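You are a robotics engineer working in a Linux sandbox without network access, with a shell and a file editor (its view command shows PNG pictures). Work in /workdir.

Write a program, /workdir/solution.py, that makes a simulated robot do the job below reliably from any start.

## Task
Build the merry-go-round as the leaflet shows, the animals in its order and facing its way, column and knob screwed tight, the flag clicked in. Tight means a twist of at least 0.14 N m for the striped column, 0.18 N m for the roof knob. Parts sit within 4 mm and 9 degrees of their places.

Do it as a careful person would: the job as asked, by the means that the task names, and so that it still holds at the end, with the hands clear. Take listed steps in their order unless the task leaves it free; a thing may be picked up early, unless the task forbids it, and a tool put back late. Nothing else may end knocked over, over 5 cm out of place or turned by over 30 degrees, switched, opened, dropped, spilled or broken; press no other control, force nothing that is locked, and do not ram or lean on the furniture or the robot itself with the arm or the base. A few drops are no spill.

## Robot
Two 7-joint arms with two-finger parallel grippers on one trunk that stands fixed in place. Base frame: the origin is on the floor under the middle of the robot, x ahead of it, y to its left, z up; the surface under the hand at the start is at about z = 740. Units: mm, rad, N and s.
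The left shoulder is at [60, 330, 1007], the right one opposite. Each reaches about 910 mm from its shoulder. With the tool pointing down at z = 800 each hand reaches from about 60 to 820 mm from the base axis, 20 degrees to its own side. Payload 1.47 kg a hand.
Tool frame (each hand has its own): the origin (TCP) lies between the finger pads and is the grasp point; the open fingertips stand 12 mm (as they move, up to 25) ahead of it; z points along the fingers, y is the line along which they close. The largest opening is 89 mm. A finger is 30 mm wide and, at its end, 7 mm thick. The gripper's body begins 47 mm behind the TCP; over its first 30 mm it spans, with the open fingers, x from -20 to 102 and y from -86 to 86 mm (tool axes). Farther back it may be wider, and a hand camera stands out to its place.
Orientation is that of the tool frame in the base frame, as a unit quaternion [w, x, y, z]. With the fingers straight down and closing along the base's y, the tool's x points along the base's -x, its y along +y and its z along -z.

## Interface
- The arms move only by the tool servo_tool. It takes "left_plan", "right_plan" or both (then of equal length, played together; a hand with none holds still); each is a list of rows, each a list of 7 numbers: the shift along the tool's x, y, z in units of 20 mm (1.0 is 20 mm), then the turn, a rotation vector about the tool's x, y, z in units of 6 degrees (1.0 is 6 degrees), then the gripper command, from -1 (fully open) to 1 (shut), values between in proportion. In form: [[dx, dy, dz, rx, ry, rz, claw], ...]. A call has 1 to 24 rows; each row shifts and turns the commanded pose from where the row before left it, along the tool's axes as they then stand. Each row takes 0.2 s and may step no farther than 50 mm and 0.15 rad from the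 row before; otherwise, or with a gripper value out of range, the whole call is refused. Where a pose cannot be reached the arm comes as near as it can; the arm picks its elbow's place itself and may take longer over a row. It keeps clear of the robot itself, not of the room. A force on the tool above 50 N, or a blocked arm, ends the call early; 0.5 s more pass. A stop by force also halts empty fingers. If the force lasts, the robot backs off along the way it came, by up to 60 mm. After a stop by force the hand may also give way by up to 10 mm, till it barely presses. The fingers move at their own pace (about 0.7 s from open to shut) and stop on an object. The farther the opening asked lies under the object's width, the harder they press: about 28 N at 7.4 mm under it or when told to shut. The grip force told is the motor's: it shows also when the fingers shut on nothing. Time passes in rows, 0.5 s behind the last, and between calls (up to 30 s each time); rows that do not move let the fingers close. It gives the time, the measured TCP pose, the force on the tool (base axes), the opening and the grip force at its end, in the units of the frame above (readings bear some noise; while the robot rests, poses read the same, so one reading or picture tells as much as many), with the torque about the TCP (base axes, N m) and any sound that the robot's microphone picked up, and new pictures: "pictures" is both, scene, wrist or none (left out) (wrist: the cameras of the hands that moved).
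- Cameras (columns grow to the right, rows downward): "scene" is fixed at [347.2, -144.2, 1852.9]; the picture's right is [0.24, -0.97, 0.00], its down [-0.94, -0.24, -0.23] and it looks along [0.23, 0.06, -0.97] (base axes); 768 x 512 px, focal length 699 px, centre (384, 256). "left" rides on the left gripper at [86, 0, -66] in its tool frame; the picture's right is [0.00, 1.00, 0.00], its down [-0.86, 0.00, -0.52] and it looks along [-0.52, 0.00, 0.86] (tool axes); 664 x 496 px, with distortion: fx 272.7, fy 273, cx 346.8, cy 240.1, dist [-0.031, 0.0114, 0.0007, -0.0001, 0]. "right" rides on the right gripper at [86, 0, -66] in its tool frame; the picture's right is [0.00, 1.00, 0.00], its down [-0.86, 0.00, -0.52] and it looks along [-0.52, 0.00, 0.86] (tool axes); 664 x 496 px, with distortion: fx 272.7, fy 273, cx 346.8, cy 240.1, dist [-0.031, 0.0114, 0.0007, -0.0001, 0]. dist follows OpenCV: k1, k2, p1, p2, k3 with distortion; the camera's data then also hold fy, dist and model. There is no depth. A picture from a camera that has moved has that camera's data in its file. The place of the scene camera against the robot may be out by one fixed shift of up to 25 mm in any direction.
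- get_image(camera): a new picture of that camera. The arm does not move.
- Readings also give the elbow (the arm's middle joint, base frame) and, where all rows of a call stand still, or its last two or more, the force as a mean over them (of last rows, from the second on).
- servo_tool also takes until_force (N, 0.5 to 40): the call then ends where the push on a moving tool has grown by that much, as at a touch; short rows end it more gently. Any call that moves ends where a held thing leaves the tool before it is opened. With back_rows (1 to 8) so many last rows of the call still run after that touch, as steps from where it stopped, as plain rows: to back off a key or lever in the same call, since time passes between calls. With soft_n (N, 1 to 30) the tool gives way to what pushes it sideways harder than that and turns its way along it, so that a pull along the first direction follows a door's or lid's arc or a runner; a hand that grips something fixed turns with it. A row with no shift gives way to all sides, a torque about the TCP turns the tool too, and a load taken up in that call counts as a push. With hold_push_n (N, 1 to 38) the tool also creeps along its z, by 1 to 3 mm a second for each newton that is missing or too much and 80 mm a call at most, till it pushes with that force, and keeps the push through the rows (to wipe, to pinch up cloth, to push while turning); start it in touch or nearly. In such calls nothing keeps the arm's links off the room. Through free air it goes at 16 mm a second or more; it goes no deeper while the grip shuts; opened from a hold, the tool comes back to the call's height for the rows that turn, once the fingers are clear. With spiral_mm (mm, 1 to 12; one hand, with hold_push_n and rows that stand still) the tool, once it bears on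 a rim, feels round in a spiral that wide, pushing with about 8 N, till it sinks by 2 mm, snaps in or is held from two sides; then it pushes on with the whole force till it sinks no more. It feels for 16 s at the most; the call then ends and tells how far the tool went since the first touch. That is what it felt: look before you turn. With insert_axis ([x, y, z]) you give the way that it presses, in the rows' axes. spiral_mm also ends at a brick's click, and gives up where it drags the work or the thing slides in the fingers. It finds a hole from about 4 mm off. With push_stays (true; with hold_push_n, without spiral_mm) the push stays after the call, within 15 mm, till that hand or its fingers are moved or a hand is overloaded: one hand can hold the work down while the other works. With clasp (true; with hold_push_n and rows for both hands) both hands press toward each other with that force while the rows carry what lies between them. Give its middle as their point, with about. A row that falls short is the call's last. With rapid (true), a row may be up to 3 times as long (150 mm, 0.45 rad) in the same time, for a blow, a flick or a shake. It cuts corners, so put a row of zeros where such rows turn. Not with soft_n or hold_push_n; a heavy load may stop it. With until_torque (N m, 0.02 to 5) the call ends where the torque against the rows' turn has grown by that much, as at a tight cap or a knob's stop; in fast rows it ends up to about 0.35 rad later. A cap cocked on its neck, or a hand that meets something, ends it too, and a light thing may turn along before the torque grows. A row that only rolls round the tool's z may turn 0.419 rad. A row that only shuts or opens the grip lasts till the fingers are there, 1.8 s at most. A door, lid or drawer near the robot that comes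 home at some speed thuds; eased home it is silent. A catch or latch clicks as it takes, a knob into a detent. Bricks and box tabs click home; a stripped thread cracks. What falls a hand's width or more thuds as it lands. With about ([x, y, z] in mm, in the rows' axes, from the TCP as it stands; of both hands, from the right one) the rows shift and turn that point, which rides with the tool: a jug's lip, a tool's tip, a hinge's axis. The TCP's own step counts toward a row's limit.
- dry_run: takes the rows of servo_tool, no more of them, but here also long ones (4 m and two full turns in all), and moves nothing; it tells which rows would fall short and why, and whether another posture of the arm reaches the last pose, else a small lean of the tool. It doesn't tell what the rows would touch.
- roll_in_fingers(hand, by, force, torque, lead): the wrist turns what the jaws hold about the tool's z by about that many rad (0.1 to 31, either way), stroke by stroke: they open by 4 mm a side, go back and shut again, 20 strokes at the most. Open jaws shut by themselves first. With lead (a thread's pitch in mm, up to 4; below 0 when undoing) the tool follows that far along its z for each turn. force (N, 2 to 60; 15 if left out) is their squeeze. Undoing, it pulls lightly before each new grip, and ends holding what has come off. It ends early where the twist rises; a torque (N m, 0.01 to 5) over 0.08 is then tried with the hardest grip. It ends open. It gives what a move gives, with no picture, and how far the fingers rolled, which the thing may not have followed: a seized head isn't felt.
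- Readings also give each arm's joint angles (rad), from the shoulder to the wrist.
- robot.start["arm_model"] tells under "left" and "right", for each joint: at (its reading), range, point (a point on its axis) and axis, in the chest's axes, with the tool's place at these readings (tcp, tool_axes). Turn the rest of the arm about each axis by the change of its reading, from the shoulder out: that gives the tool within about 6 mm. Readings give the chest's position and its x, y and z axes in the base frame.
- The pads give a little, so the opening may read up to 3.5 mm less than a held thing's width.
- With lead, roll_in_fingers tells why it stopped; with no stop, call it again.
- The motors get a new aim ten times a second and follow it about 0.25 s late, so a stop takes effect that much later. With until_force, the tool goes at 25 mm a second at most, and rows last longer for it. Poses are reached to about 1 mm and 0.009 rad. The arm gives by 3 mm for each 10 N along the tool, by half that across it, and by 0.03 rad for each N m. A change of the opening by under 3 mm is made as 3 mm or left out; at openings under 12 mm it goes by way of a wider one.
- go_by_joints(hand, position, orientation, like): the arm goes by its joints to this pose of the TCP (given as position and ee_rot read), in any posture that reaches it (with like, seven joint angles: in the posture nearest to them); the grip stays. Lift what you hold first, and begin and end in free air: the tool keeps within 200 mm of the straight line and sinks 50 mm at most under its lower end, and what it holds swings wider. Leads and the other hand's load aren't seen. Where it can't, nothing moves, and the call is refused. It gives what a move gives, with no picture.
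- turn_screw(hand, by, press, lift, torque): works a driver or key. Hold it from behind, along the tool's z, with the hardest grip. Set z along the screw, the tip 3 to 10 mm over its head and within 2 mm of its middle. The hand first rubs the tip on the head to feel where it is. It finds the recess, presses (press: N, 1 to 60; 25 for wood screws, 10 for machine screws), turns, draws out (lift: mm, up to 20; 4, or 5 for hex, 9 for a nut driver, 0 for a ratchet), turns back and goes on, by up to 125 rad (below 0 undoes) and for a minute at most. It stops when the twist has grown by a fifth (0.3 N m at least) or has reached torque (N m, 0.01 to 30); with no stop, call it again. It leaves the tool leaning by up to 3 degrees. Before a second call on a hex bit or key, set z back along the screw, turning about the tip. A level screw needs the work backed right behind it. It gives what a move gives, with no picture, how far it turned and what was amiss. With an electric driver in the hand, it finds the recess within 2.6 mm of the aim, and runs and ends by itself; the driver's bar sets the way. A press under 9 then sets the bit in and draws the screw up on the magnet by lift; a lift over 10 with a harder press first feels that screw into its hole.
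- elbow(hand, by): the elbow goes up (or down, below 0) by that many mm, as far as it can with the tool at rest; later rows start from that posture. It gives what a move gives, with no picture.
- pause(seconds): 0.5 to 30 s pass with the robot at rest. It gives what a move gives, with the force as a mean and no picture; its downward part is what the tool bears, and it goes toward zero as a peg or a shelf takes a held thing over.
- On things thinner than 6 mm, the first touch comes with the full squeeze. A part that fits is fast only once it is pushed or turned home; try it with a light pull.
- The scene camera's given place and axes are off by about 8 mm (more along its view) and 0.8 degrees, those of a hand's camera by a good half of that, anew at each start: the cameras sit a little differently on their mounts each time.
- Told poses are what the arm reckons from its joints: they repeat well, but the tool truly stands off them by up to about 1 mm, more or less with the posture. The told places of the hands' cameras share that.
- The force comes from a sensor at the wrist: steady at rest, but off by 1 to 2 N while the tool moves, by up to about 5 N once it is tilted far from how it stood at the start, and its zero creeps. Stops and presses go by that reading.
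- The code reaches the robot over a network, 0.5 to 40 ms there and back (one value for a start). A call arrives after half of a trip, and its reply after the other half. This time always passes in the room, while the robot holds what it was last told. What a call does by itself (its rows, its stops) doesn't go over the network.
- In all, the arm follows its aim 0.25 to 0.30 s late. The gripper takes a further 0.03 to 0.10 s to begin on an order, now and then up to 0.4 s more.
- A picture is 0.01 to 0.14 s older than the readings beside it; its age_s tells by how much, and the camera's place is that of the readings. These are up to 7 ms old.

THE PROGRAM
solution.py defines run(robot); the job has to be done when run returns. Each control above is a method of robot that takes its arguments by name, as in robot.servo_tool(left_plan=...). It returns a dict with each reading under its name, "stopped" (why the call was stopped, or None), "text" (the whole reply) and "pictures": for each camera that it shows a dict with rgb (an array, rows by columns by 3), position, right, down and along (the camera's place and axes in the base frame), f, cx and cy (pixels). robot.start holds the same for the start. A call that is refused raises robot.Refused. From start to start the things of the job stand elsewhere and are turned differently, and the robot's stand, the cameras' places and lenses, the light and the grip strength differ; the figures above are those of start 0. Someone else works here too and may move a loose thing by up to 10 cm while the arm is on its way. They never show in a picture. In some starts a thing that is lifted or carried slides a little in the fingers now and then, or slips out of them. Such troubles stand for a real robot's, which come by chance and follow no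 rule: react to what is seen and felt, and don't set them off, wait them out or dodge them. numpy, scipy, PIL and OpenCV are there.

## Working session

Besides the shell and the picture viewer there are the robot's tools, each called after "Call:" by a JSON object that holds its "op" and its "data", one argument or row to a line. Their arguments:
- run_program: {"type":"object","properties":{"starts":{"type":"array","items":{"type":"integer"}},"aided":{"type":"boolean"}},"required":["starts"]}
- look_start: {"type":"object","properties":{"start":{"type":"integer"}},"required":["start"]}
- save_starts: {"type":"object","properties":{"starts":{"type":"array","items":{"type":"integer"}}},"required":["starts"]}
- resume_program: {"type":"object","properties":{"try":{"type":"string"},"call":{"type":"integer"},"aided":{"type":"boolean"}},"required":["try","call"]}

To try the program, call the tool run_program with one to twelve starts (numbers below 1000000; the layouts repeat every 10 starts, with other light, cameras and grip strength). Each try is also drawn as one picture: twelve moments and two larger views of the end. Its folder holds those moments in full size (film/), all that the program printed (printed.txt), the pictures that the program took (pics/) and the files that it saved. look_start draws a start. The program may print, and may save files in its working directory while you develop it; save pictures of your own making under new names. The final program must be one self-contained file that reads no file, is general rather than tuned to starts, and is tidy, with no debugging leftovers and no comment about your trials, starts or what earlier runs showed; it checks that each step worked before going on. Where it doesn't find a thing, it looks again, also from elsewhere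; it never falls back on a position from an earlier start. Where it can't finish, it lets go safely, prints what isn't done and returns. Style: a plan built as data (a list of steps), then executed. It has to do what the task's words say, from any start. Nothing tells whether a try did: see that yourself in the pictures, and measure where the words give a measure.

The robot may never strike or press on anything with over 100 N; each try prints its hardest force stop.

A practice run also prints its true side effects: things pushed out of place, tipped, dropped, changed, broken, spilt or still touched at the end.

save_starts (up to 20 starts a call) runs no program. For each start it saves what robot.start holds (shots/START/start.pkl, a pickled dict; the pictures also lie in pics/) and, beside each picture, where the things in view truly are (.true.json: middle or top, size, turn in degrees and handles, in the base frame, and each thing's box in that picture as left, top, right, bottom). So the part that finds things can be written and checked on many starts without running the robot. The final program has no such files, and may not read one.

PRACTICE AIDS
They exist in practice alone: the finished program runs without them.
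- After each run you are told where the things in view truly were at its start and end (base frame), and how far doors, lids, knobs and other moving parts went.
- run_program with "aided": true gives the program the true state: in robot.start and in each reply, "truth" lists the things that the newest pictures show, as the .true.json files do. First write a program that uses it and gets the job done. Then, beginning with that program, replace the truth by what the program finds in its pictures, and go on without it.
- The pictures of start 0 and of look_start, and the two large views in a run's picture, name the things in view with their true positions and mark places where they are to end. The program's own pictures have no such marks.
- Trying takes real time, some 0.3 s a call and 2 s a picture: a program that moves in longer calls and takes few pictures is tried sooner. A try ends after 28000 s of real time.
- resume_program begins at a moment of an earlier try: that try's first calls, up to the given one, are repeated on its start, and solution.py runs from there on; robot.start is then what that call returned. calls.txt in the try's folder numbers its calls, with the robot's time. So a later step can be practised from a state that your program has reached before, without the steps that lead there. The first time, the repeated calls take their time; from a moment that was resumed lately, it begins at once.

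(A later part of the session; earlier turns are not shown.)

Call:
{"op": "run_program", "data": {
  "starts": [130,131,132,133,134,135,136,137,138,139]
}}

```text
start 130: the program ran to its end; ended at 1493 s after 720 calls; force stops 0; side effects: none; picture: runs/046_start130/film.png
truly, at the start (base frame, mm): merry-go-round base middle [553.0, -40.0, 783.0], turned -96.0 degrees; bearing ring middle [435.0, -475.0, 744.0], turned 82.0 degrees; round platform middle [399.0, 210.0, 756.0], turned -96.0 degrees; square pole middle [723.0, 213.0, 805.0], turned -89.0 degrees; wooden pony middle [611.0, 254.0, 773.0], turned -140.0 degrees; square pole middle [723.0, 158.0, 805.0], turned -89.0 degrees; wooden elephant middle [816.0, 430.0, 770.0], turned -61.0 degrees; square pole middle [724.0, 103.0, 805.0], turned -89.0 degrees; wooden rabbit middle [767.0, 279.0, 774.0], turned 164.0 degrees; square pole middle [724.0, 48.0, 805.0], turned -89.0 degrees; wooden lion middle [438.0, 352.0, 768.0], turned -11.0 degrees; striped roof middle [441.0, -286.0, 763.0], turned 85.0 degrees; crown ring middle [627.0, -467.0, 744.0], turned 79.0 degrees; striped column middle [681.0, -269.0, 756.0], turned 53.0 degrees; roof knob middle [753.0, -132.0, 753.0], turned -80.0 degrees; peg flag middle [625.0, 110.0, 745.0], turned -18.0 degrees
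truly, at the end (base frame, mm): merry-go-round base middle [553.0, -39.0, 783.0], turned -101.0 degrees; round platform middle [553.0, -39.0, 796.0], turned -118.0 degrees; square pole middle [522.0, -97.0, 840.0], turned 62.0 degrees; wooden pony middle [612.0, -71.0, 842.0], turned 64.0 degrees; wooden rabbit middle [496.0, -7.0, 843.0], turned -118.0 degrees; wooden lion middle [523.0, -98.0, 837.0], turned -28.0 degrees; striped roof middle [553.0, -39.0, 928.0], turned 101.0 degrees; crown ring middle [553.0, -39.0, 955.0], turned 135.0 degrees; striped column middle [553.0, -39.0, 891.0], turned 116.0 degrees; roof knob middle [553.0, -39.0, 972.0], turned 26.0 degrees; peg flag middle [563.0, -47.0, 1004.0], turned -37.0 degrees
Dropped: the knob slipped out of the fingers
the merry-go-round is built

start 131: the program ran to its end; ended at 1315 s after 620 calls; force stops 0; side effects: none; picture: runs/046_start131/film.png
truly, at the start (base frame, mm): merry-go-round base middle [612.0, -51.0, 783.0], turned -90.0 degrees; bearing ring middle [731.0, -269.0, 744.0], turned -15.0 degrees; round platform middle [522.0, 197.0, 756.0], turned -34.0 degrees; square pole middle [762.0, 308.0, 805.0], turned -92.0 degrees; wooden pony middle [584.0, 383.0, 773.0], turned -177.0 degrees; square pole middle [760.0, 253.0, 805.0], turned -92.0 degrees; wooden elephant middle [461.0, 434.0, 770.0], turned -97.0 degrees; square pole middle [758.0, 198.0, 805.0], turned -92.0 degrees; wooden rabbit middle [689.0, 448.0, 774.0], turned 65.0 degrees; square pole middle [756.0, 143.0, 805.0], turned -92.0 degrees; wooden lion middle [471.0, 517.0, 768.0], turned 12.0 degrees; striped roof middle [575.0, -270.0, 763.0], turned -90.0 degrees; crown ring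 middle [493.0, -465.0, 744.0], turned -113.0 degrees; striped column middle [829.0, -334.0, 756.0], turned -112.0 degrees; roof knob middle [345.0, -158.0, 753.0], turned -177.0 degrees; peg flag middle [446.0, -97.0, 745.0], turned -78.0 degrees
truly, at the end (base frame, mm): merry-go-round base middle [611.0, -51.0, 783.0], turned -93.0 degrees; round platform middle [612.0, -51.0, 796.0], turned -63.0 degrees; square pole middle [642.0, -110.0, 840.0], turned -63.0 degrees; wooden elephant middle [578.0, 5.0, 839.0], turned -153.0 degrees; square pole middle [553.0, -81.0, 840.0], turned -63.0 degrees; wooden rabbit middle [553.0, -80.0, 843.0], turned -63.0 degrees; wooden lion middle [643.0, -110.0, 837.0], turned 27.0 degrees; striped roof middle [611.0, -51.0, 928.0], turned -35.0 degrees; crown ring middle [612.0, -52.0, 955.0], turned -52.0 degrees; striped column middle [611.0, -51.0, 891.0], turned -85.0 degrees; roof knob middle [611.0, -51.0, 972.0], turned 176.0 degrees; peg flag middle [604.0, -40.0, 1004.0], turned 122.0 degrees
the merry-go-round is built

start 132: the program ran to its end; ended at 1183 s after 582 calls; force stops 0; side effects: none; picture: runs/046_start132/film.png
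truly, at the start (base frame, mm): merry-go-round base middle [590.0, -30.0, 783.0], turned -90.0 degrees; bearing ring middle [397.0, -479.0, 744.0], turned -77.0 degrees; round platform middle [441.0, 199.0, 756.0], turned 76.0 degrees; square pole middle [737.0, 344.0, 805.0], turned -86.0 degrees; wooden pony middle [339.0, 419.0, 773.0], turned 170.0 degrees; square pole middle [741.0, 290.0, 805.0], turned -86.0 degrees; wooden elephant middle [455.0, 372.0, 770.0], turned -151.0 degrees; square pole middle [745.0, 235.0, 805.0], turned -86.0 degrees; wooden rabbit middle [624.0, 416.0, 774.0], turned -179.0 degrees; square pole middle [748.0, 180.0, 805.0], turned -86.0 degrees; wooden lion middle [642.0, 118.0, 768.0], turned -161.0 degrees; striped roof middle [455.0, -274.0, 763.0], turned -113.0 degrees; crown ring middle [496.0, -504.0, 744.0], turned -100.0 degrees; striped column middle [720.0, -510.0, 756.0], turned 16.0 degrees; roof knob middle [758.0, -280.0, 753.0], turned 30.0 degrees; peg flag middle [610.0, -253.0, 745.0], turned -82.0 degrees
truly, at the end (base frame, mm): merry-go-round base middle [590.0, -30.0, 783.0], turned -92.0 degrees; round platform middle [589.0, -30.0, 796.0], turned 62.0 degrees; square pole middle [621.0, 28.0, 840.0], turned -118.0 degrees; wooden pony middle [531.0, 1.0, 842.0], turned -115.0 degrees; square pole middle [558.0, -88.0, 840.0], turned 62.0 degrees; wooden elephant middle [562.0, -90.0, 839.0], turned -28.0 degrees; square pole middle [531.0, 1.0, 840.0], turned -117.0 degrees; wooden rabbit middle [648.0, -62.0, 843.0], turned 57.0 degrees; square pole middle [649.0, -62.0, 840.0], turned 61.0 degrees; wooden lion middle [624.0, -15.0, 825.0], turned 146.0 degrees; striped roof middle [455.0, -274.0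, 763.0], turned -113.0 degrees; crown ring middle [496.0, -504.0, 744.0], turned -100.0 degrees; striped column middle [590.0, -30.0, 891.0], turned -66.0 degrees; roof knob middle [758.0, -280.0, 753.0], turned 30.0 degrees; peg flag middle [610.0, -253.0, 745.0], turned -82.0 degrees
Trouble: the lion is not in its place
Trouble: the lion cannot be picked up
Trouble: the lion cannot be picked up
Trouble: the lion cannot be picked up
Trouble: the lion cannot be picked up
Trouble: the lion cannot be picked up
Trouble: the lion cannot be picked up
not done: lion, roof, crown ring, knob, flag

start 133: the program ran to its end; ended at 1403 s after 660 calls; force stops 0; side effects: none; picture: runs/046_start133/film.png
truly, at the start (base frame, mm): merry-go-round base middle [588.0, -67.0, 783.0], turned -87.0 degrees; bearing ring middle [631.0, -487.0, 744.0], turned 123.0 degrees; round platform middle [558.0, 169.0, 756.0], turned 88.0 degrees; square pole middle [735.0, 260.0, 805.0], turned -90.0 degrees; wooden pony middle [368.0, 246.0, 773.0], turned -116.0 degrees; square pole middle [735.0, 205.0, 805.0], turned -90.0 degrees; wooden elephant middle [333.0, 335.0, 770.0], turned -3.0 degrees; square pole middle [735.0, 150.0, 805.0], turned -90.0 degrees; wooden rabbit middle [797.0, 339.0, 774.0], turned -94.0 degrees; square pole middle [735.0, 95.0, 805.0], turned -90.0 degrees; wooden lion middle [603.0, 361.0, 768.0], turned -39.0 degrees; striped roof middle [596.0, -323.0, 763.0], turned -87.0 degrees; crown ring middle [589.0, -580.0, 744.0], turned 97.0 degrees; striped column middle [442.0, -221.0, 756.0], turned -83.0 degrees; roof knob middle [759.0, -222.0, 753.0], turned 41.0 degrees; peg flag middle [433.0, -76.0, 745.0], turned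 -55.0 degrees
truly, at the end (base frame, mm): merry-go-round base middle [588.0, -67.0, 783.0], turned -90.0 degrees; round platform middle [587.0, -67.0, 796.0], turned -56.0 degrees; square pole middle [625.0, -121.0, 840.0], turned 124.0 degrees; wooden elephant middle [547.0, -14.0, 839.0], turned -146.0 degrees; wooden rabbit middle [533.0, -103.0, 843.0], turned -56.0 degrees; square pole middle [533.0, -104.0, 840.0], turned -146.0 degrees; wooden lion middle [626.0, -121.0, 837.0], turned 34.0 degrees; striped roof middle [588.0, -67.0, 928.0], turned -87.0 degrees; crown ring middle [588.0, -67.0, 955.0], turned 151.0 degrees; roof knob middle [588.0, -67.0, 971.0], turned 27.0 degrees; peg flag middle [598.0, -75.0, 1004.0], turned -37.0 degrees
the merry-go-round is built

start 134: the program ran to its end; ended at 1240 s after 585 calls; force stops 0; side effects: none; picture: runs/046_start134/film.png
truly, at the start (base frame, mm): merry-go-round base middle [554.0, -33.0, 783.0], turned -85.0 degrees; bearing ring middle [523.0, -451.0, 744.0], turned 54.0 degrees; round platform middle [579.0, 196.0, 756.0], turned 2.0 degrees; square pole middle [741.0, 353.0, 805.0], turned -95.0 degrees; wooden pony middle [474.0, 394.0, 773.0], turned -57.0 degrees; square pole middle [736.0, 299.0, 805.0], turned -95.0 degrees; wooden elephant middle [403.0, 268.0, 770.0], turned 116.0 degrees; square pole middle [732.0, 244.0, 805.0], turned -95.0 degrees; wooden rabbit middle [380.0, 416.0, 774.0], turned -67.0 degrees; square pole middle [727.0, 189.0, 805.0], turned -95.0 degrees; wooden lion middle [623.0, 472.0, 768.0], turned -136.0 degrees; striped roof middle [516.0, -269.0, 763.0], turned -85.0 degrees; crown ring middle [644.0, -510.0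, 744.0], turned -20.0 degrees; striped column middle [695.0, -129.0, 756.0], turned -89.0 degrees; roof knob middle [712.0, -341.0, 753.0], turned -92.0 degrees; peg flag middle [742.0, -212.0, 745.0], turned 108.0 degrees
truly, at the end (base frame, mm): merry-go-round base middle [553.0, -32.0, 783.0], turned -90.0 degrees; round platform middle [554.0, -32.0, 796.0], turned -21.0 degrees; square pole middle [577.0, 29.0, 840.0], turned 69.0 degrees; wooden pony middle [492.0, -9.0, 842.0], turned -111.0 degrees; wooden elephant middle [534.0, -96.0, 839.0], turned -21.0 degrees; square pole middle [492.0, -9.0, 840.0], turned 69.0 degrees; wooden rabbit middle [615.0, -56.0, 843.0], turned 69.0 degrees; square pole middle [530.0, -94.0, 840.0], turned 69.0 degrees; wooden lion middle [576.0, 30.0, 837.0], turned 159.0 degrees; striped roof middle [554.0, -32.0, 928.0], turned -71.0 degrees; crown ring middle [554.0, -32.0, 955.0], turned 55.0 degrees; striped column middle [553.0, -32.0, 891.0], turned 115.0 degrees; roof knob middle [553.0, -32.0, 971.0], turned -67.0 degrees; peg flag middle [541.0, -37.0, 1004.0], turned -157.0 degrees
the merry-go-round is built

start 135: the program ran to its end; ended at 1321 s after 616 calls; force stops 0; side effects: none; picture: runs/046_start135/film.png
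truly, at the start (base frame, mm): merry-go-round base middle [590.0, -30.0, 783.0], turned -90.0 degrees; bearing ring middle [354.0, -335.0, 744.0], turned -97.0 degrees; round platform middle [570.0, 187.0, 756.0], turned -3.0 degrees; square pole middle [752.0, 300.0, 805.0], turned -92.0 degrees; wooden pony middle [378.0, 306.0, 773.0], turned -96.0 degrees; square pole middle [750.0, 245.0, 805.0], turned -92.0 degrees; wooden elephant middle [572.0, 476.0, 770.0], turned 58.0 degrees; square pole middle [749.0, 190.0, 805.0], turned -92.0 degrees; wooden rabbit middle [580.0, 374.0, 774.0], turned 179.0 degrees; square pole middle [747.0, 135.0, 805.0], turned -92.0 degrees; wooden lion middle [717.0, 413.0, 768.0], turned 101.0 degrees; striped roof middle [599.0, -286.0, 763.0], turned -100.0 degrees; crown ring middle [429.0, -85.0, 744.0], turned 70.0 degrees; striped column middle [411.0, -396.0, 756.0], turned 120.0 degrees; roof knob middle [728.0, -430.0, 753.0], turned 78.0 degrees; peg flag middle [771.0, -238.0, 745.0], turned 157.0 degrees
truly, at the end (base frame, mm): merry-go-round base middle [590.0, -29.0, 783.0], turned -93.0 degrees; round platform middle [589.0, -29.0, 796.0], turned -23.0 degrees; wooden pony middle [529.0, -3.0, 842.0], turned -113.0 degrees; square pole middle [615.0, 32.0, 840.0], turned -114.0 degrees; wooden elephant middle [567.0, -91.0, 839.0], turned -23.0 degrees; square pole middle [563.0, -90.0, 840.0], turned -113.0 degrees; wooden rabbit middle [649.0, -55.0, 843.0], turned 67.0 degrees; wooden lion middle [614.0, 32.0, 837.0], turned 156.0 degrees; striped roof middle [589.0, -29.0, 928.0], turned -81.0 degrees; crown ring middle [590.0, -30.0, 955.0], turned 112.0 degrees; striped column middle [590.0,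 -29.0, 891.0], turned 118.0 degrees; roof knob middle [590.0, -29.0, 972.0], turned 123.0 degrees; peg flag middle [602.0, -24.0, 1004.0], turned 21.0 degrees
the merry-go-round is built

start 136: the program ran to its end; ended at 1333 s after 638 calls; force stops 0; side effects: none; picture: runs/046_start136/film.png
truly, at the start (base frame, mm): merry-go-round base middle [517.0, -13.0, 783.0], turned 0.0 degrees; bearing ring middle [800.0, -312.0, 744.0], turned -166.0 degrees; round platform middle [419.0, 234.0, 756.0], turned 68.0 degrees; square pole middle [736.0, 231.0, 805.0], turned -87.0 degrees; wooden pony middle [480.0, 455.0, 773.0], turned 100.0 degrees; square pole middle [740.0, 176.0, 805.0], turned -87.0 degrees; wooden elephant middle [560.0, 418.0, 770.0], turned -122.0 degrees; square pole middle [743.0, 121.0, 805.0], turned -87.0 degrees; wooden rabbit middle [665.0, 144.0, 774.0], turned 108.0 degrees; square pole middle [746.0, 66.0, 805.0], turned -87.0 degrees; wooden lion middle [716.0, 326.0, 768.0], turned -29.0 degrees; striped roof middle [550.0, -263.0, 763.0], turned -110.0 degrees; crown ring middle [380.0, -336.0, 744.0], turned 64.0 degrees; striped column middle [827.0, -462.0, 756.0], turned 10.0 degrees; roof knob middle [713.0, -238.0, 753.0], turned 169.0 degrees; peg flag middle [744.0, -133.0, 745.0], turned -40.0 degrees
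truly, at the end (base frame, mm): merry-go-round base middle [517.0, -13.0, 783.0], turned -2.0 degrees; round platform middle [517.0, -13.0, 796.0], turned 32.0 degrees; square pole middle [573.0, 22.0, 840.0], turned -148.0 degrees; wooden pony middle [552.0, -70.0, 842.0], turned 32.0 degrees; square pole middle [461.0, -48.0, 840.0], turned 32.0 degrees; wooden elephant middle [571.0, 25.0, 839.0], turned 122.0 degrees; square pole middle [482.0, 42.0, 840.0], turned -148.0 degrees; wooden rabbit middle [482.0, 43.0, 843.0], turned -149.0 degrees; square pole middle [552.0, -69.0, 840.0], turned 32.0 degrees; wooden lion middle [461.0, -49.0, 837.0], turned -58.0 degrees; striped roof middle [516.0, -13.0, 928.0], turned -88.0 degrees; crown ring middle [516.0, -13.0, 955.0], turned 45.0 degrees; striped column middle [517.0, -13.0, 891.0], turned 112.0 degrees; roof knob middle [517.0, -13.0, 971.0], turned -149.0 degrees; peg flag middle [529.0, -8.0, 1004.0], turned 23.0 degrees
the merry-go-round is built

start 137: the program ran to its end; ended at 1441 s after 682 calls; force stops 0; side effects: none; picture: runs/046_start137/film.png
truly, at the start (base frame, mm): merry-go-round base middle [623.0, -166.0, 783.0], turned -98.0 degrees; bearing ring middle [714.0, -581.0, 744.0], turned 17.0 degrees; round platform middle [482.0, 76.0, 756.0], turned 171.0 degrees; square pole middle [746.0, 219.0, 805.0], turned -98.0 degrees; wooden pony middle [824.0, 214.0, 773.0], turned 69.0 degrees; square pole middle [738.0, 164.0, 805.0], turned -98.0 degrees; wooden elephant middle [637.0, 323.0, 770.0], turned -20.0 degrees; square pole middle [731.0, 110.0, 805.0], turned -98.0 degrees; wooden rabbit middle [486.0, 386.0, 774.0], turned -135.0 degrees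; square pole middle [723.0, 56.0, 805.0], turned -98.0 degrees; wooden lion middle [405.0, 242.0, 768.0], turned -119.0 degrees; striped roof middle [424.0, -479.0, 763.0], turned 169.0 degrees; crown ring middle [830.0, -412.0, 744.0], turned -84.0 degrees; striped column middle [638.0, -448.0, 756.0], turned -94.0 degrees; roof knob middle [401.0, -231.0, 753.0], turned 14.0 degrees; peg flag middle [673.0, 161.0, 745.0], turned 123.0 degrees
truly, at the end (base frame, mm): merry-go-round base middle [623.0, -166.0, 783.0], turned -101.0 degrees; round platform middle [623.0, -165.0, 796.0], turned 132.0 degrees; wooden pony middle [578.0, -116.0, 842.0], turned -136.0 degrees; square pole middle [574.0, -210.0, 840.0], turned -137.0 degrees; wooden elephant middle [577.0, -212.0, 839.0], turned -47.0 degrees; wooden rabbit middle [667.0, -215.0, 843.0], turned 42.0 degrees; striped roof middle [623.0, -165.0, 928.0], turned 167.0 degrees; crown ring middle [623.0, -166.0, 955.0], turned -64.0 degrees; roof knob middle [623.0, -166.0, 971.0], turned 21.0 degrees; peg flag middle [633.0, -157.0, 1004.0], turned 43.0 degrees
the merry-go-round is built

start 138: the program ran to its end; ended at 1360 s after 655 calls; force stops 0; side effects: none; picture: runs/046_start138/film.png
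truly, at the start (base frame, mm): merry-go-round base middle [580.0, -52.0, 783.0], turned 93.0 degrees; bearing ring middle [755.0, -482.0, 744.0], turned 51.0 degrees; round platform middle [599.0, 216.0, 756.0], turned -83.0 degrees; square pole middle [753.0, 359.0, 805.0], turned -92.0 degrees; wooden pony middle [517.0, 407.0, 773.0], turned 148.0 degrees; square pole middle [751.0, 304.0, 805.0], turned -92.0 degrees; wooden elephant middle [359.0, 178.0, 770.0], turned 129.0 degrees; square pole middle [749.0, 249.0, 805.0], turned -92.0 degrees; wooden rabbit middle [604.0, 418.0, 774.0], turned -123.0 degrees; square pole middle [747.0, 194.0, 805.0], turned -92.0 degrees; wooden lion middle [774.0, 472.0, 768.0], turned 111.0 degrees; striped roof middle [555.0, -290.0, 763.0], turned -91.0 degrees; crown ring middle [573.0, -452.0, 744.0], turned 40.0 degrees; striped column middle [394.0, -428.0, 756.0], turned 4.0 degrees; roof knob middle [747.0, -206.0, 753.0], turned -67.0 degrees; peg flag middle [728.0, -66.0, 745.0], turned 162.0 degrees
truly, at the end (base frame, mm): merry-go-round base middle [580.0, -52.0, 783.0], turned 90.0 degrees; round platform middle [580.0, -52.0, 796.0], turned -113.0 degrees; square pole middle [605.0, 9.0, 840.0], turned 67.0 degrees; wooden pony middle [519.0, -26.0, 842.0], turned -112.0 degrees; square pole middle [641.0, -77.0, 840.0], turned 157.0 degrees; wooden elephant middle [559.0, -115.0, 839.0], turned -23.0 degrees; square pole middle [519.0, -27.0, 840.0], turned -113.0 degrees; wooden rabbit middle [641.0, -78.0, 843.0], turned 67.0 degrees; square pole middle [555.0, -113.0, 840.0], turned 67.0 degrees; wooden lion middle [604.0, 10.0, 837.0], turned 157.0 degrees; striped roof middle [580.0, -52.0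, 928.0], turned -72.0 degrees; crown ring middle [579.0, -53.0, 955.0], turned 42.0 degrees; striped column middle [580.0, -52.0, 891.0], turned -62.0 degrees; roof knob middle [580.0, -52.0, 971.0], turned -112.0 degrees; peg flag middle [592.0, -47.0, 1004.0], turned 23.0 degrees
the merry-go-round is built

start 139: the program ran to its end; ended at 1279 s after 616 calls; force stops 0; side effects: none; picture: runs/046_start139/film.png
truly, at the start (base frame, mm): merry-go-round base middle [530.0, 76.0, 783.0], turned -71.0 degrees; bearing ring middle [748.0, -104.0, 744.0], turned 43.0 degrees; round platform middle [448.0, 370.0, 756.0], turned -98.0 degrees; square pole middle [765.0, 415.0, 805.0], turned -91.0 degrees; wooden pony middle [816.0, 547.0, 773.0], turned -159.0 degrees; square pole middle [764.0, 360.0, 805.0], turned -91.0 degrees; wooden elephant middle [667.0, 456.0, 770.0], turned 7.0 degrees; square pole middle [763.0, 305.0, 805.0], turned -91.0 degrees; wooden rabbit middle [514.0, 581.0, 774.0], turned 19.0 degrees; square pole middle [762.0, 250.0, 805.0], turned -91.0 degrees; wooden lion middle [398.0, 548.0, 768.0], turned 61.0 degrees; striped roof middle [539.0, -305.0, 763.0], turned -78.0 degrees; crown ring middle [742.0, -423.0, 744.0], turned -91.0 degrees; striped column middle [730.0, 70.0, 756.0], turned -110.0 degrees; roof knob middle [531.0, -114.0, 753.0], turned -163.0 degrees; peg flag middle [650.0, 321.0, 745.0], turned 158.0 degrees
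truly, at the end (base frame, mm): merry-go-round base middle [530.0, 76.0, 783.0], turned -75.0 degrees; round platform middle [530.0, 76.0, 796.0], turned -151.0 degrees; square pole middle [588.0, 108.0, 840.0], turned -151.0 degrees; wooden elephant middle [494.0, 132.0, 839.0], turned -151.0 degrees; square pole middle [562.0, 18.0, 840.0], turned -61.0 degrees; wooden rabbit middle [472.0, 44.0, 843.0], turned -61.0 degrees; square pole middle [472.0, 43.0, 840.0], turned -61.0 degrees; wooden lion middle [563.0, 19.0, 837.0], turned 29.0 degrees; striped roof middle [530.0, 76.0, 928.0], turned -59.0 degrees; crown ring middle [530.0, 77.0, 955.0], turned -20.0 degrees; striped column middle [530.0, 76.0, 891.0], turned -122.0 degrees; roof knob middle [530.0, 76.0, 972.0], turned -162.0 degrees; peg flag middle [519.0, 84.0, 1004.0], turned 144.0 degrees
the merry-go-round is built
```

```bash
cd /workdir; cp solution.py solution_046.py; ls runs/046_start132 | head; ls runs/046_start132/pics | tail -40; wc -l runs/046_start132/calls.txt; tail -75 runs/046_start132/calls.txt | cut -c1-220
```

```text
calls.txt
film
film.png
pics
printed.txt
solution.py
494_right.json
494_right.png
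499_right.json
499_right.png
504_right.json
504_right.png
508_right.json
508_right.png
559_right.json
559_right.png
564_right.json
564_right.png
570_left.json
570_left.png
574_left.json
574_left.png
580_left.json
580_left.png
583_left.json
583_left.png
586_left.json
586_left.png
591_left.json
591_left.png
601_right.json
601_right.png
604_right.json
604_right.png
607_right.json
607_right.png
611_right.json
611_right.png
614_right.json
614_right.png
617_right.json
617_right.png
622_right.json
622_right.png
627_right.json
627_right.png
582 runs/046_start132/calls.txt
508 966.0 s servo_tool
509 968.1 s servo_tool
510 969.5 s servo_tool
511 971.2 s servo_tool
512 971.3 s get_image
513 974.1 s dry_run
514 979.5 s servo_tool
515 980.7 s servo_tool
516 981.9 s servo_tool
517 982.0 s get_image
518 984.5 s dry_run
519 988.3 s servo_tool
520 989.7 s servo_tool
521 989.9 s dry_run
522 995.0 s servo_tool
523 995.1 s get_image
524 995.2 s dry_run
525 999.6 s servo_tool
526 999.6 s get_image
527 999.8 s dry_run
528 1005.2 s servo_tool
529 1007.8 s servo_tool
530 1009.0 s elbow
531 1010.1 s elbow
532 1010.2 s get_image
533 1026.9 s dry_run
534 1031.3 s servo_tool
535 1031.3 s get_image
536 1031.5 s dry_run
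537 1036.1 s servo_tool
538 1036.1 s get_image
539 1036.3 s dry_run
540 1041.8 s servo_tool
541 1044.5 s servo_tool
542 1045.8 s servo_tool
543 1045.8 s get_image
544 1071.5 s dry_run
545 1075.2 s servo_tool
546 1076.0 s servo_tool
547 1076.1 s dry_run
548 1081.7 s servo_tool
549 1082.9 s servo_tool
550 1084.0 s elbow
551 1084.9 s elbow
552 1084.9 s get_image
553 1085.1 s dry_run
554 1087.8 s servo_tool
555 1087.8 s get_image
556 1088.0 s dry_run
557 1090.8 s servo_tool
558 1090.8 s get_image
559 1091.0 s dry_run
560 1093.6 s servo_tool
561 1094.9 s elbow
562 1095.0 s get_image
563 1095.1 s dry_run
564 1098.1 s servo_tool
565 1098.2 s get_image
566 1123.3 s dry_run
567 1126.3 s servo_tool
568 1126.3 s get_image
569 1126.5 s dry_run
570 1130.9 s servo_tool
571 1132.1 s servo_tool
572 1132.2 s get_image
573 1132.4 s dry_run
574 1137.8 s servo_tool
575 1140.4 s servo_tool
576 1141.6 s servo_tool
577 1141.6 s get_image
578 1171.7 s dry_run
579 1177.1 s servo_tool
580 1180.3 s servo_tool
581 1181.8 s elbow
582 1182.6 s servo_tool
```

View /workdir/runs/046_start132/film.png

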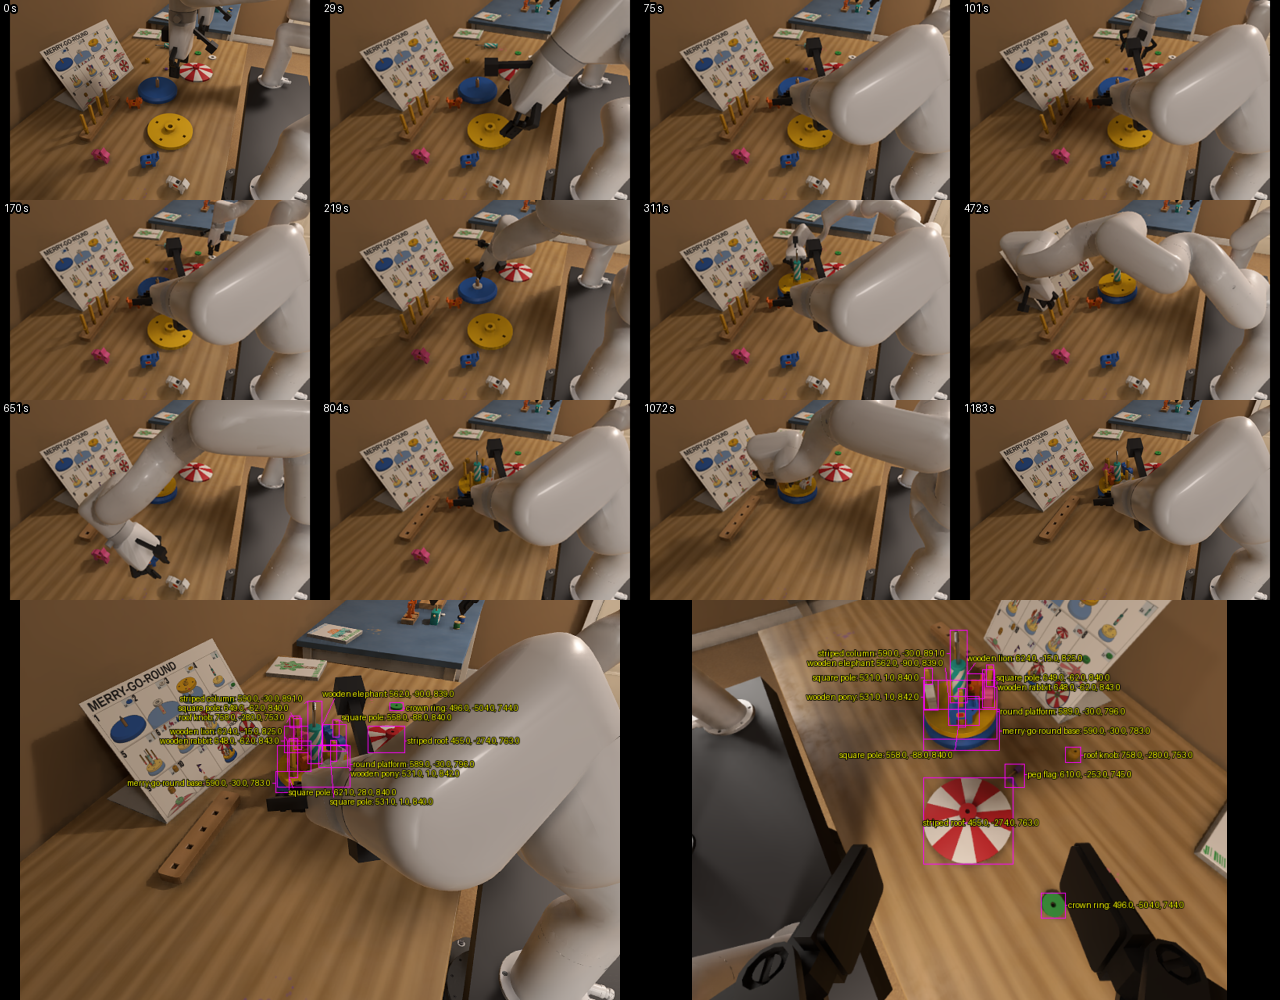

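```bash
cd /workdir && sed -n 1,400p dev/80_builder.py
```

```text
# ---------------------------------------------------------------------------------------------------- getting about

CAMERA = np.array([86.0, 0.0, -66.0])       # in the tool frame
STATIONS = [  # rounds of places to look from: x, y and the heading, all toward the arm's own side, and the tilt
    [(330, 170, 0, 30), (560, 170, 0, 30), (560, 430, 10, 30), (330, 430, 20, 30)],
    [(450, 520, 50, 25), (660, 330, 0, 20), (640, 120, -25, 30), (400, 60, -50, 25), (380, 300, 0, 0)],
]


class Scout:
    """Moves the arms through free air, and finds out with their cameras where things are."""

    def __init__(self, robot, names):
        self.arms = [Arm(robot, 'right'), Arm(robot, 'left')]
        self.table = Table(names)

    def other(self, arm):
        return self.arms[arm is self.arms[0]]

    def space(self, arm, *without):
        other = self.other(arm)
        hand = apply(other.tool, np.vstack([box_corners(box) for box in hand_boxes(other.gap)]))
        return Space([hand, *self.table.clouds(arm.load, *without)])

    def glide(self, arm, goal):
        """Takes the hand to the goal by the first route that the arm can follow; tells whether there is one."""
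        carry = sorted({self.table.headroom(arm.load, line(arm.aim, goal)), OVER_ALL}) if arm.load else []
        legs = next((legs for legs in routes(arm, goal, self.space(arm), carry) if arm.can_follow(sum(legs, []))), [])
        for leg in legs:
            if not arm.follow(leg + leg[-1:]):
                if 'force' in str(arm.reply['stopped']):
                    raise Trouble(f'the {arm.side} hand met something on its way')
                return False
            arm.raise_elbow()
        return bool(legs)

    def unwind(self, arm):
        """Takes the arm into its easiest posture, stage by stage, rearing it on the way as far as need be."""
        easy, space = arm.joints.solve([arm.home])[0][0], self.space(arm)
        for rear in (0, 0.25, 0.5, 0.8):
            now = arm.read('joint angles')
            shares = np.linspace(0, 1, 2 + int(np.abs(easy - now).max() / 0.1))
            q = now + np.outer(shares, easy - now)
            q[:, 1] -= rear * np.sin(math.pi * shares ** 0.7)
            way = arm.joints.forward(q)[0]
            if min(underside(arm, T) for T in way) > OVER_ALL and space.lets_pass(arm, way, 25, q):
                for stage in q[-7:0:-6][::-1]:
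                    arm.swing(stage)
                if arm.swing(easy):
                    return
        raise Trouble(f'the {arm.side} hand cannot get clear')

    def travel(self, arm, goal):
        """Takes the hand to the goal; if need be by way of its easiest posture, taken high over everything."""
        if self.glide(arm, goal):
            return
        top = max([TABLE_Z + 130] + [apply(part.pose, part.shape.corners)[:, 2].max() for part in self.table.toy])
        for floor in (FLOORS[0], top + 70):
            ways = [line(arm.aim, T) for T in ways_up(arm, arm.aim, floor, self.space(arm))]
            arm.follow(next((way for way in ways if arm.can_follow(way)), ways[0] if ways else []))
        self.unwind(arm)
        if not self.glide(arm, goal):
            raise Trouble(f'the {arm.side} hand has no free way')

    def set_fingers(self, arm, gap):
        """Sets their gap, after lifting the hand to where they have room to move."""
        space, gaps = self.space(arm), np.linspace(arm.gap, gap, 4)
        spots = (T for floor in (0, *FLOORS) for T in ways_up(arm, arm.aim, floor, space))
        spot = next((T for T in spots if min(space.hand_room(T, gap) for gap in gaps) > 13), arm.aim)
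        if apart(arm.aim, spot)[0] > 1:
            arm.go([spot])
        arm.set_gap(gap)

    def visit(self, arm, goal):
        """A picture from there, in a list that is empty if the hand cannot get there."""
        if arm.joints.solve([goal])[1][0] > 6 or self.space(arm).room(arm, goal) < 20:
            return []
        try:
            self.travel(arm, goal)
        except (Dropped, Moved):
            raise
        except Trouble:
            return []
        return [arm.look()]

    def park(self, arm):
        """Takes the arm out of the way, and back into its easiest posture."""
        if apart(arm.aim, arm.home)[0] > 10:
            self.travel(arm, arm.home)
            arm.set_gap(FULL_GAP)
        if np.abs(arm.read('joint angles') - arm.joints.solve([arm.home])[0][0]).max() > 0.6:
            self.unwind(arm)

    def scan(self, arm, stations):
        self.park(self.other(arm))
        views = []
        for x, y, facing, tilt in stations:
            facing = rad(facing) * arm.outward
            views += self.visit(arm, pose((x, y * arm.outward, 1085), hand_rotation(facing, rad(tilt), facing)))
        return views

    def regard(self, arm, point, facing, tilt, toward, distance):
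        """Looks at a point; the angles are in degrees, and the headings count from the way to it from the shoulder."""
        ahead = heading(point - arm.joints.shoulder)
        R = hand_rotation(ahead + rad(facing), rad(tilt), ahead + rad(toward))
        return self.visit(arm, pose(point - R @ (CAMERA + distance * unit((-0.3, 0, 1))), R))

    def calibrate_camera(self, arm):
        """Calibrates on the big round parts; returns the pictures taken for that."""
        marks, views, sightings = [self.table[name] for name in ('base', 'platform', 'roof')], [], []
        for stations in STATIONS:
            views += self.scan(arm, stations)
            sightings = [sighting for part in marks for sighting in sight(views, part)]
            if any(part is marks[0] for _, part, _ in sightings):
                break
        else:
            raise Trouble('the base is nowhere to be seen')
        calibrate(arm, sightings)
        more = [view for angles in ((-100, 20, 0, 290), (0, 15, 0, 270), (100, 20, 0, 290), (60, 45, 60, 330),
                                    (-60, 45, -60, 330)) for view in self.regard(arm, marks[0].middle, *angles)]
        arm.mount = np.eye(4)
        calibrate(arm, sightings + [sighting for part in marks for sighting in sight(more, part)])
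        self.park(arm)
        return views + [arm.look()], more

    def survey(self):
        table, (wide, near) = self.table, zip(*(self.calibrate_camera(arm) for arm in self.arms[::-1]))
        views = sum(wide, [])
        table['base'].built = True
        table['leaflet'].pose = find_leaflet(views, table['leaflet'])[0]
        table.discover(views)
        table.discover(sum(near, []))
        for part in table.missing:
            if part.pose is None and part.name != 'holder':
                self.seek(part)

    def look_round(self, spot, distance):
        """Pictures of a spot from up to three sides."""
        arm = min(self.arms, key=lambda arm: norm(arm.joints.shoulder - spot))
        self.park(self.other(arm))
        angles = ((0, 20, 0), (50, 35, 0), (-50, 35, 0), (0, -15, 0), (110, 25, 0), (-110, 25, 0),
                  (0, 45, 30), (30, 55, 60), (-30, 55, 60), (0, 55, 150), (0, -40, 0))
        return list(itertools.islice((view for facing, tilt, more in angles
                                      for view in self.regard(arm, spot, facing, tilt, facing, distance + more)), 3))

    def look_about(self, spot):
        """Sets of pictures: round the spot if there is one, then of all the table."""
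        if spot is not None:
            yield self.look_round(spot, 300)
        for stations, arm in itertools.product(STATIONS[::-1], self.arms):
            yield self.scan(arm, stations)

    def seek(self, part):
        """Looks for a part from one place after another, and makes out from close by how it lies."""
        part.pose = None
        for views in self.look_about(part.lost_at):
            self.table.discover(views)
            views = [] if part.pose is None else self.look_round(part.middle, 170 + part.shape.radius)
            if self.table.examine(views, part):
                part.lost_at = None
                return self.table.check_neighbours(views, part)

    def whereabouts(self, name):
        """The loose parts of that name whose places are known, after a search for those that were lost."""
        parts = self.table.all(name, built=False)
        for part in parts:
            if part.pose is None or part.lost_at is not None:
                self.seek(part)
        if all(part.pose is None for part in parts):
            raise Trouble(f'the {name} is nowhere to be seen')
        return [part for part in parts if part.pose is not None]

    def inspect(self, arm, part):
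        """Measures a part of the toy from above with this arm's camera; tells how well the picture bears it out."""
        self.park(self.other(arm))
        point = apply(part.pose, part.heart)
        for angles in ((0, 25, 0, 230), (40, 35, 40, 260), (-40, 35, -40, 260), (0, 45, 0, 320)):
            for view in self.regard(arm, point, *angles):
                if self.table.track_toy(view):
                    return self.table.track_upright(view, part)
        raise Trouble('the toy is not where it was')

    def confirm(self, arm, part):
        """Checks in pictures that the part has stayed in its place."""
        view = arm.look()
        self.table.track_toy(view)
        if self.table.track_upright(view, part) > FOUND or self.inspect(arm, part) > FOUND:
            return
        views, place, slot = self.look_round(part.middle, 250), part.pose, part.slot
        score = search(views, part, place, self.table.parts, 2, present=True)[1]
        if score < FOUND:
            part.lose()
            self.table.discover(views)
            if score < SEEN - 0.05 if part.pose is None else norm(part.middle - apply(place, part.heart)) > 5:
                raise Trouble(f'the {part.name} is not in its place')
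            part.built, part.pose, part.slot, part.lost_at = True, place, slot, None

    def confirm_animals(self, arm):
        """Checks, before the roof hides them, that none of them has come off, with or without its pole."""
        table, view = self.table, arm.look()
        for pole, animal in itertools.product(table.all('pole', built=True), table.riders):
            if animal is not pole and animal.slot == pole.slot:
                if search([view], animal, animal.pose, table.parts, 4, present=True)[1] < SEEN:
                    try:
                        self.confirm(arm, animal)
                    except Trouble:
                        self.confirm(arm, pole)
                        raise


# ---------------------------------------------------------------------------------------------------- handling parts

def clicked(sounds):
    """Whether something has clicked home, and not popped out since."""
    return re.findall('snap|click|pop', ' '.join(sounds))[-1:] in (['snap'], ['click'])


def pecks(spacing):
    """Offsets in rings round the aim, for feeling where a part goes in."""
    grid = [spacing * (a * level(0) + b * level(math.pi / 3))
            for a, b in itertools.product(range(-2, 3), repeat=2) if abs(a + b) < 3]
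    return sorted(grid, key=lambda offset: (round(norm(offset) / spacing), heading(offset)))


class Handler(Scout):
    """Picks parts up, and puts them where they belong."""

    def approach(self, arm, part, grip):
        """Brings the open hand round the part, measuring the part on the way."""
        self.park(self.other(arm))
        self.set_fingers(arm, grip.opening)
        self.travel(arm, backed(part.pose @ grip.pick, HOVER))
        for distance in (30, 0):
            before, view = part.pose, arm.look()
            if not part.built:
                if not self.table.relocate(view, part):
                    part.lose()
                self.table.review(view, part)
            elif self.table.track_toy(view):
                self.table.track_upright(view, part)
            else:
                self.inspect(arm, part)
                raise Moved('the toy has been moved')
            if part.pose is None or part.strayed(before):
                raise Moved(f'the {part.name} has been moved')
            goal = part.pose @ grip.pick
            way = [backed(goal, distance + 25), backed(goal, distance)]
            if min(self.space(arm).hand_room(T, grip.opening) for T in way + [goal]) < TIGHT - 1.5:
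                raise Moved(f'there is no room beside the {part.name}')
            arm.go(line(arm.aim, way[0]) + line(way[0], way[1], 12 if distance else 4), until_force=8)
        arm.correct(goal)

    def pick(self, arm, part, grip):
        self.approach(arm, part, grip)
        arm.set_gap(0)
        if abs(arm.gap - grip.width) > 3.5 if grip.final else not 6 < arm.gap < grip.opening - 5:
            arm.set_gap(grip.opening)
            part.lose()
            raise Trouble(f'the fingers did not get hold of the {part.name}')
        hold = inv(arm.tool) @ part.pose
        hold = turned(hold, turn_between((hold @ grip.tool)[:3, 1], Y), apply(hold, grip.point))
        arm.load, arm.grip = part, replace(grip, width=min(arm.gap, grip.width))
        arm.hold = shifted(hold, -Y * apply(hold, grip.point)[1])
        arm.taken_from, arm.sounds = part.pose, []
        self.lift(arm)

    def lift(self, arm):
        """Lifts the load till it is clear of what it stood in or on; sideways first if something hangs over it."""
        space, start, part = self.space(arm), arm.aim, arm.load
        rise = next((rise for rise in (25, 40, 60, 80, 100)
                     if space.part_room(part, shifted(part.pose, Z * (rise - 10))) > 6), 25)
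        back = -start[:3, 2] / max(-start[2, 2], 0.5) * (1, 1, 0)
        asides = [0 * X] + [length * level(k * math.pi / 4) for length in (15, 35) for k in range(8) if not part.racked]
        ways = [[shifted(start, aside + slant * height + Z * height) for height in (3, rise / 2, rise, max(rise, 60))]
                for aside in asides for slant in (0 * X, back * (not part.racked))]
        ways = [way for way in ways if min(space.hand_room(T, arm.gap) for T in way) > TIGHT - 1.5] or ways[1:2]
        way = min(ways, key=lambda way: norm((way[-1] - start)[:2, 3]) / 20 + sum(
            max(0, 3 - space.part_room(part, T @ arm.hold)) for T in trail([start, *way], 6)))
        arm.go(line(start, shifted(start, Z * 3), 1.5) + line(shifted(start, Z * 3), way[0], 8) + way[1:3])

    def lookout(self, view, site):
        """A pose near the site from which the camera sees it past the hand and its load (None if there is none)."""
        arm, space = view.arm, self.space(view.arm)
        R, target = (site.pose @ inv(arm.hold))[:3, :3], apply(site.pose, Z * site.travel)
        ball, options = 16 * np.vstack([np.eye(3), -np.eye(3)]), []
        for distance, pitch, side in itertools.product(range(140, 350, 30), (0.5, 0.3, 0.8, 0.1), (0, 0.25, -0.25)):
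            spot = CAMERA + distance * unit((-pitch, side, 1))
            probes, T = apply(view.tool, spot + ball), pose(target - R @ spot, R)
            if (view.shows(probes).all()
                    and not hidden(arm.load.shape, arm.load.pose, view.eye[:3, 3], probes).any()
                    and not any(hidden(part.shape, part.pose, apply(T, CAMERA), target[None] + Z * 15)[0]
                                for part in self.table.toy if part is not site.host)):
                options.append(T)
        strains = arm.joints.solve(options)[1] if options else []
        return next((T for limit in (1.5, 6) for T, strain in zip(options, strains)
                     if strain < limit and space.room(arm, T) > 18 and list(ways_up(arm, T, FLOORS[1], space))), None)

    def measure(self, view, site):
        """Measures the site with the camera of the hand that carries a part to it, and tells so; or else the other."""
        arm, table = view.arm, self.table
        lookout = None if arm.load.broad else self.lookout(view, site)
        if lookout is None:
            table.track_toy(self.other(arm).look(), ROUGHLY)
            return False
        self.travel(arm, lookout)
        view = arm.look()
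        table.track_load(view)
        if not table.track_toy(view):
            self.inspect(arm, site.host)
        elif 0 < table.track_upright(view, site.host) < SEEN - 0.15 and site.host.name == 'pole':
            self.confirm(arm, site.host)
        return True

    def effort(self, arm, site):
        """What it costs the arm to bring its load down on a site."""
        first, last = site.above @ inv(arm.hold), shifted(site.pose, Z * 2) @ inv(arm.hold)
        return Ways(arm, self.space(arm), [(first, last, arm.gap + RELEASE)]).cost(0)

    def line_up(self, arm, site):
        """Brings the load over its site, after measuring both."""
        table, view, planned, measured = self.table, arm.look(), site.pose, False
        table.track_load(view)
        for _ in range(3):
            measured = site.host and (measured or self.measure(view, site))
            if apart(planned, site.pose)[0] > 12 and self.effort(arm, site) > 9:
                raise Moved('the toy has been moved')
            self.travel(arm, site.above @ inv(arm.hold))
            before, view = site.pose, arm.look()
            if site.host and not (measured and table.track_toy(view, ROUGHLY)):
                table.track_toy(self.other(arm).look(), ROUGHLY)
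            slid, moved = table.track_load(view)[0] > 6, apart(before, site.pose)[0] > 6
            if not (slid or moved):
                return
            measured = measured and not moved

    def sink(self, arm, site, bottom):
        """Lowers the load to that height over its seat, giving way if pushed aside; tells whether it got there."""
        free = arm.read('contact_force')
        for _ in range(5):
            left = site.height(arm.load) - bottom
            if left < 12 or arm.shift(-Z * (left - 5), 3, until_force=6):
                arm.shift(-Z * (site.height(arm.load) - bottom + 2), 1, until_force=4)
            if site.height(arm.load) < bottom + 2:
                return True
            arm.follow([shifted(arm.aim, -Z * 3)] * 2)
            push = arm.read('contact_force') - free
            blocked = push[2] > 3.3
            if blocked and norm(push[:2]) < 1.2:
                break
            aside = 0.2 * push[:2].clip(-6, 6) + 0.6 * blocked * unit(push[:2])
            arm.follow([shifted(arm.aim, np.r_[aside, 3.5 * blocked])] * 2)
        return False

    def starts_thread(self, arm):
        """Turns the load half round under a light push, and tries with a light pull whether a thread holds it."""
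        axis, back = arm.load.pose[:3, 3], max(0.0, 0.5 - arm.read('joint angles')[6])
        arm.follow([turned(arm.aim, Z * angle, axis) for angle in np.linspace(0, back, 2 + int(back / 0.13))])
        arm.follow([turned(arm.aim, -Z * angle, axis) for angle in np.linspace(0, 3, 23)], hold_push_n=4)
        arm.shift(Z * 1.2)
        return not arm.shift(Z * 13, 0.6, until_force=6.5)

    def enter(self, arm, site, step):
        """Feels round the site till the load goes in. Where the way in is too short to tell by, a thread has to."""
        for offset in pecks(1.2 * step.play):
            start = shifted(site.pose, Z * (site.travel + 5) + offset) @ inv(arm.hold)
            arm.go(line(arm.aim, start, 8))
            arm.correct(start)
            sunk = self.sink(arm, site, max(site.travel - 8, site.travel / 5))
            if self.starts_thread(arm) if site.travel < 4 else sunk:
                return
            arm.shift(Z * (site.travel + 5 - site.height(arm.load)), 2, until_force=7)
        arm.shift(Z * CLEAR, 4, until_force=7)
        raise Trouble(f'the {step.part} does not go in')

    def lower(self, arm, site):
        """Slides the load down to its seat. Where it jams, rocking the hand swivels it straight between the fingers."""
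        for _ in range(3):
            if self.sink(arm, site, 0.5) or site.height(arm.load) < 7:
                return
            start, pivot = arm.aim, apply(arm.load.pose, Z * 15)
            for lean in (0.12, -0.12, 0.07, -0.07, 0):
                arm.follow(line(arm.aim, turned(start, start[:3, 1] * lean, pivot), 2), until_force=10)

    def let_go(self, arm, opening=0.0):
        arm.load = None
        arm.relax()
        arm.set_gap(max(arm.gap + RELEASE, opening))
        arm.go(line(arm.aim, backed(arm.aim, 45), 10))

    def set_down(self, arm, site):
        part = arm.load
        self.line_up(arm, site)
        arm.go([shifted(site.pose @ inv(arm.hold), Z * (site.travel + 8))])
        self.lower(arm, site)
        self.let_go(arm, arm.grip.opening - 4)
        part.pose = site.pose
        if site.pose[2, :3] @ arm.taken_from[2, :3] < 0.97:
            part.lose()                 # it has been turned over, and may have tipped on
```

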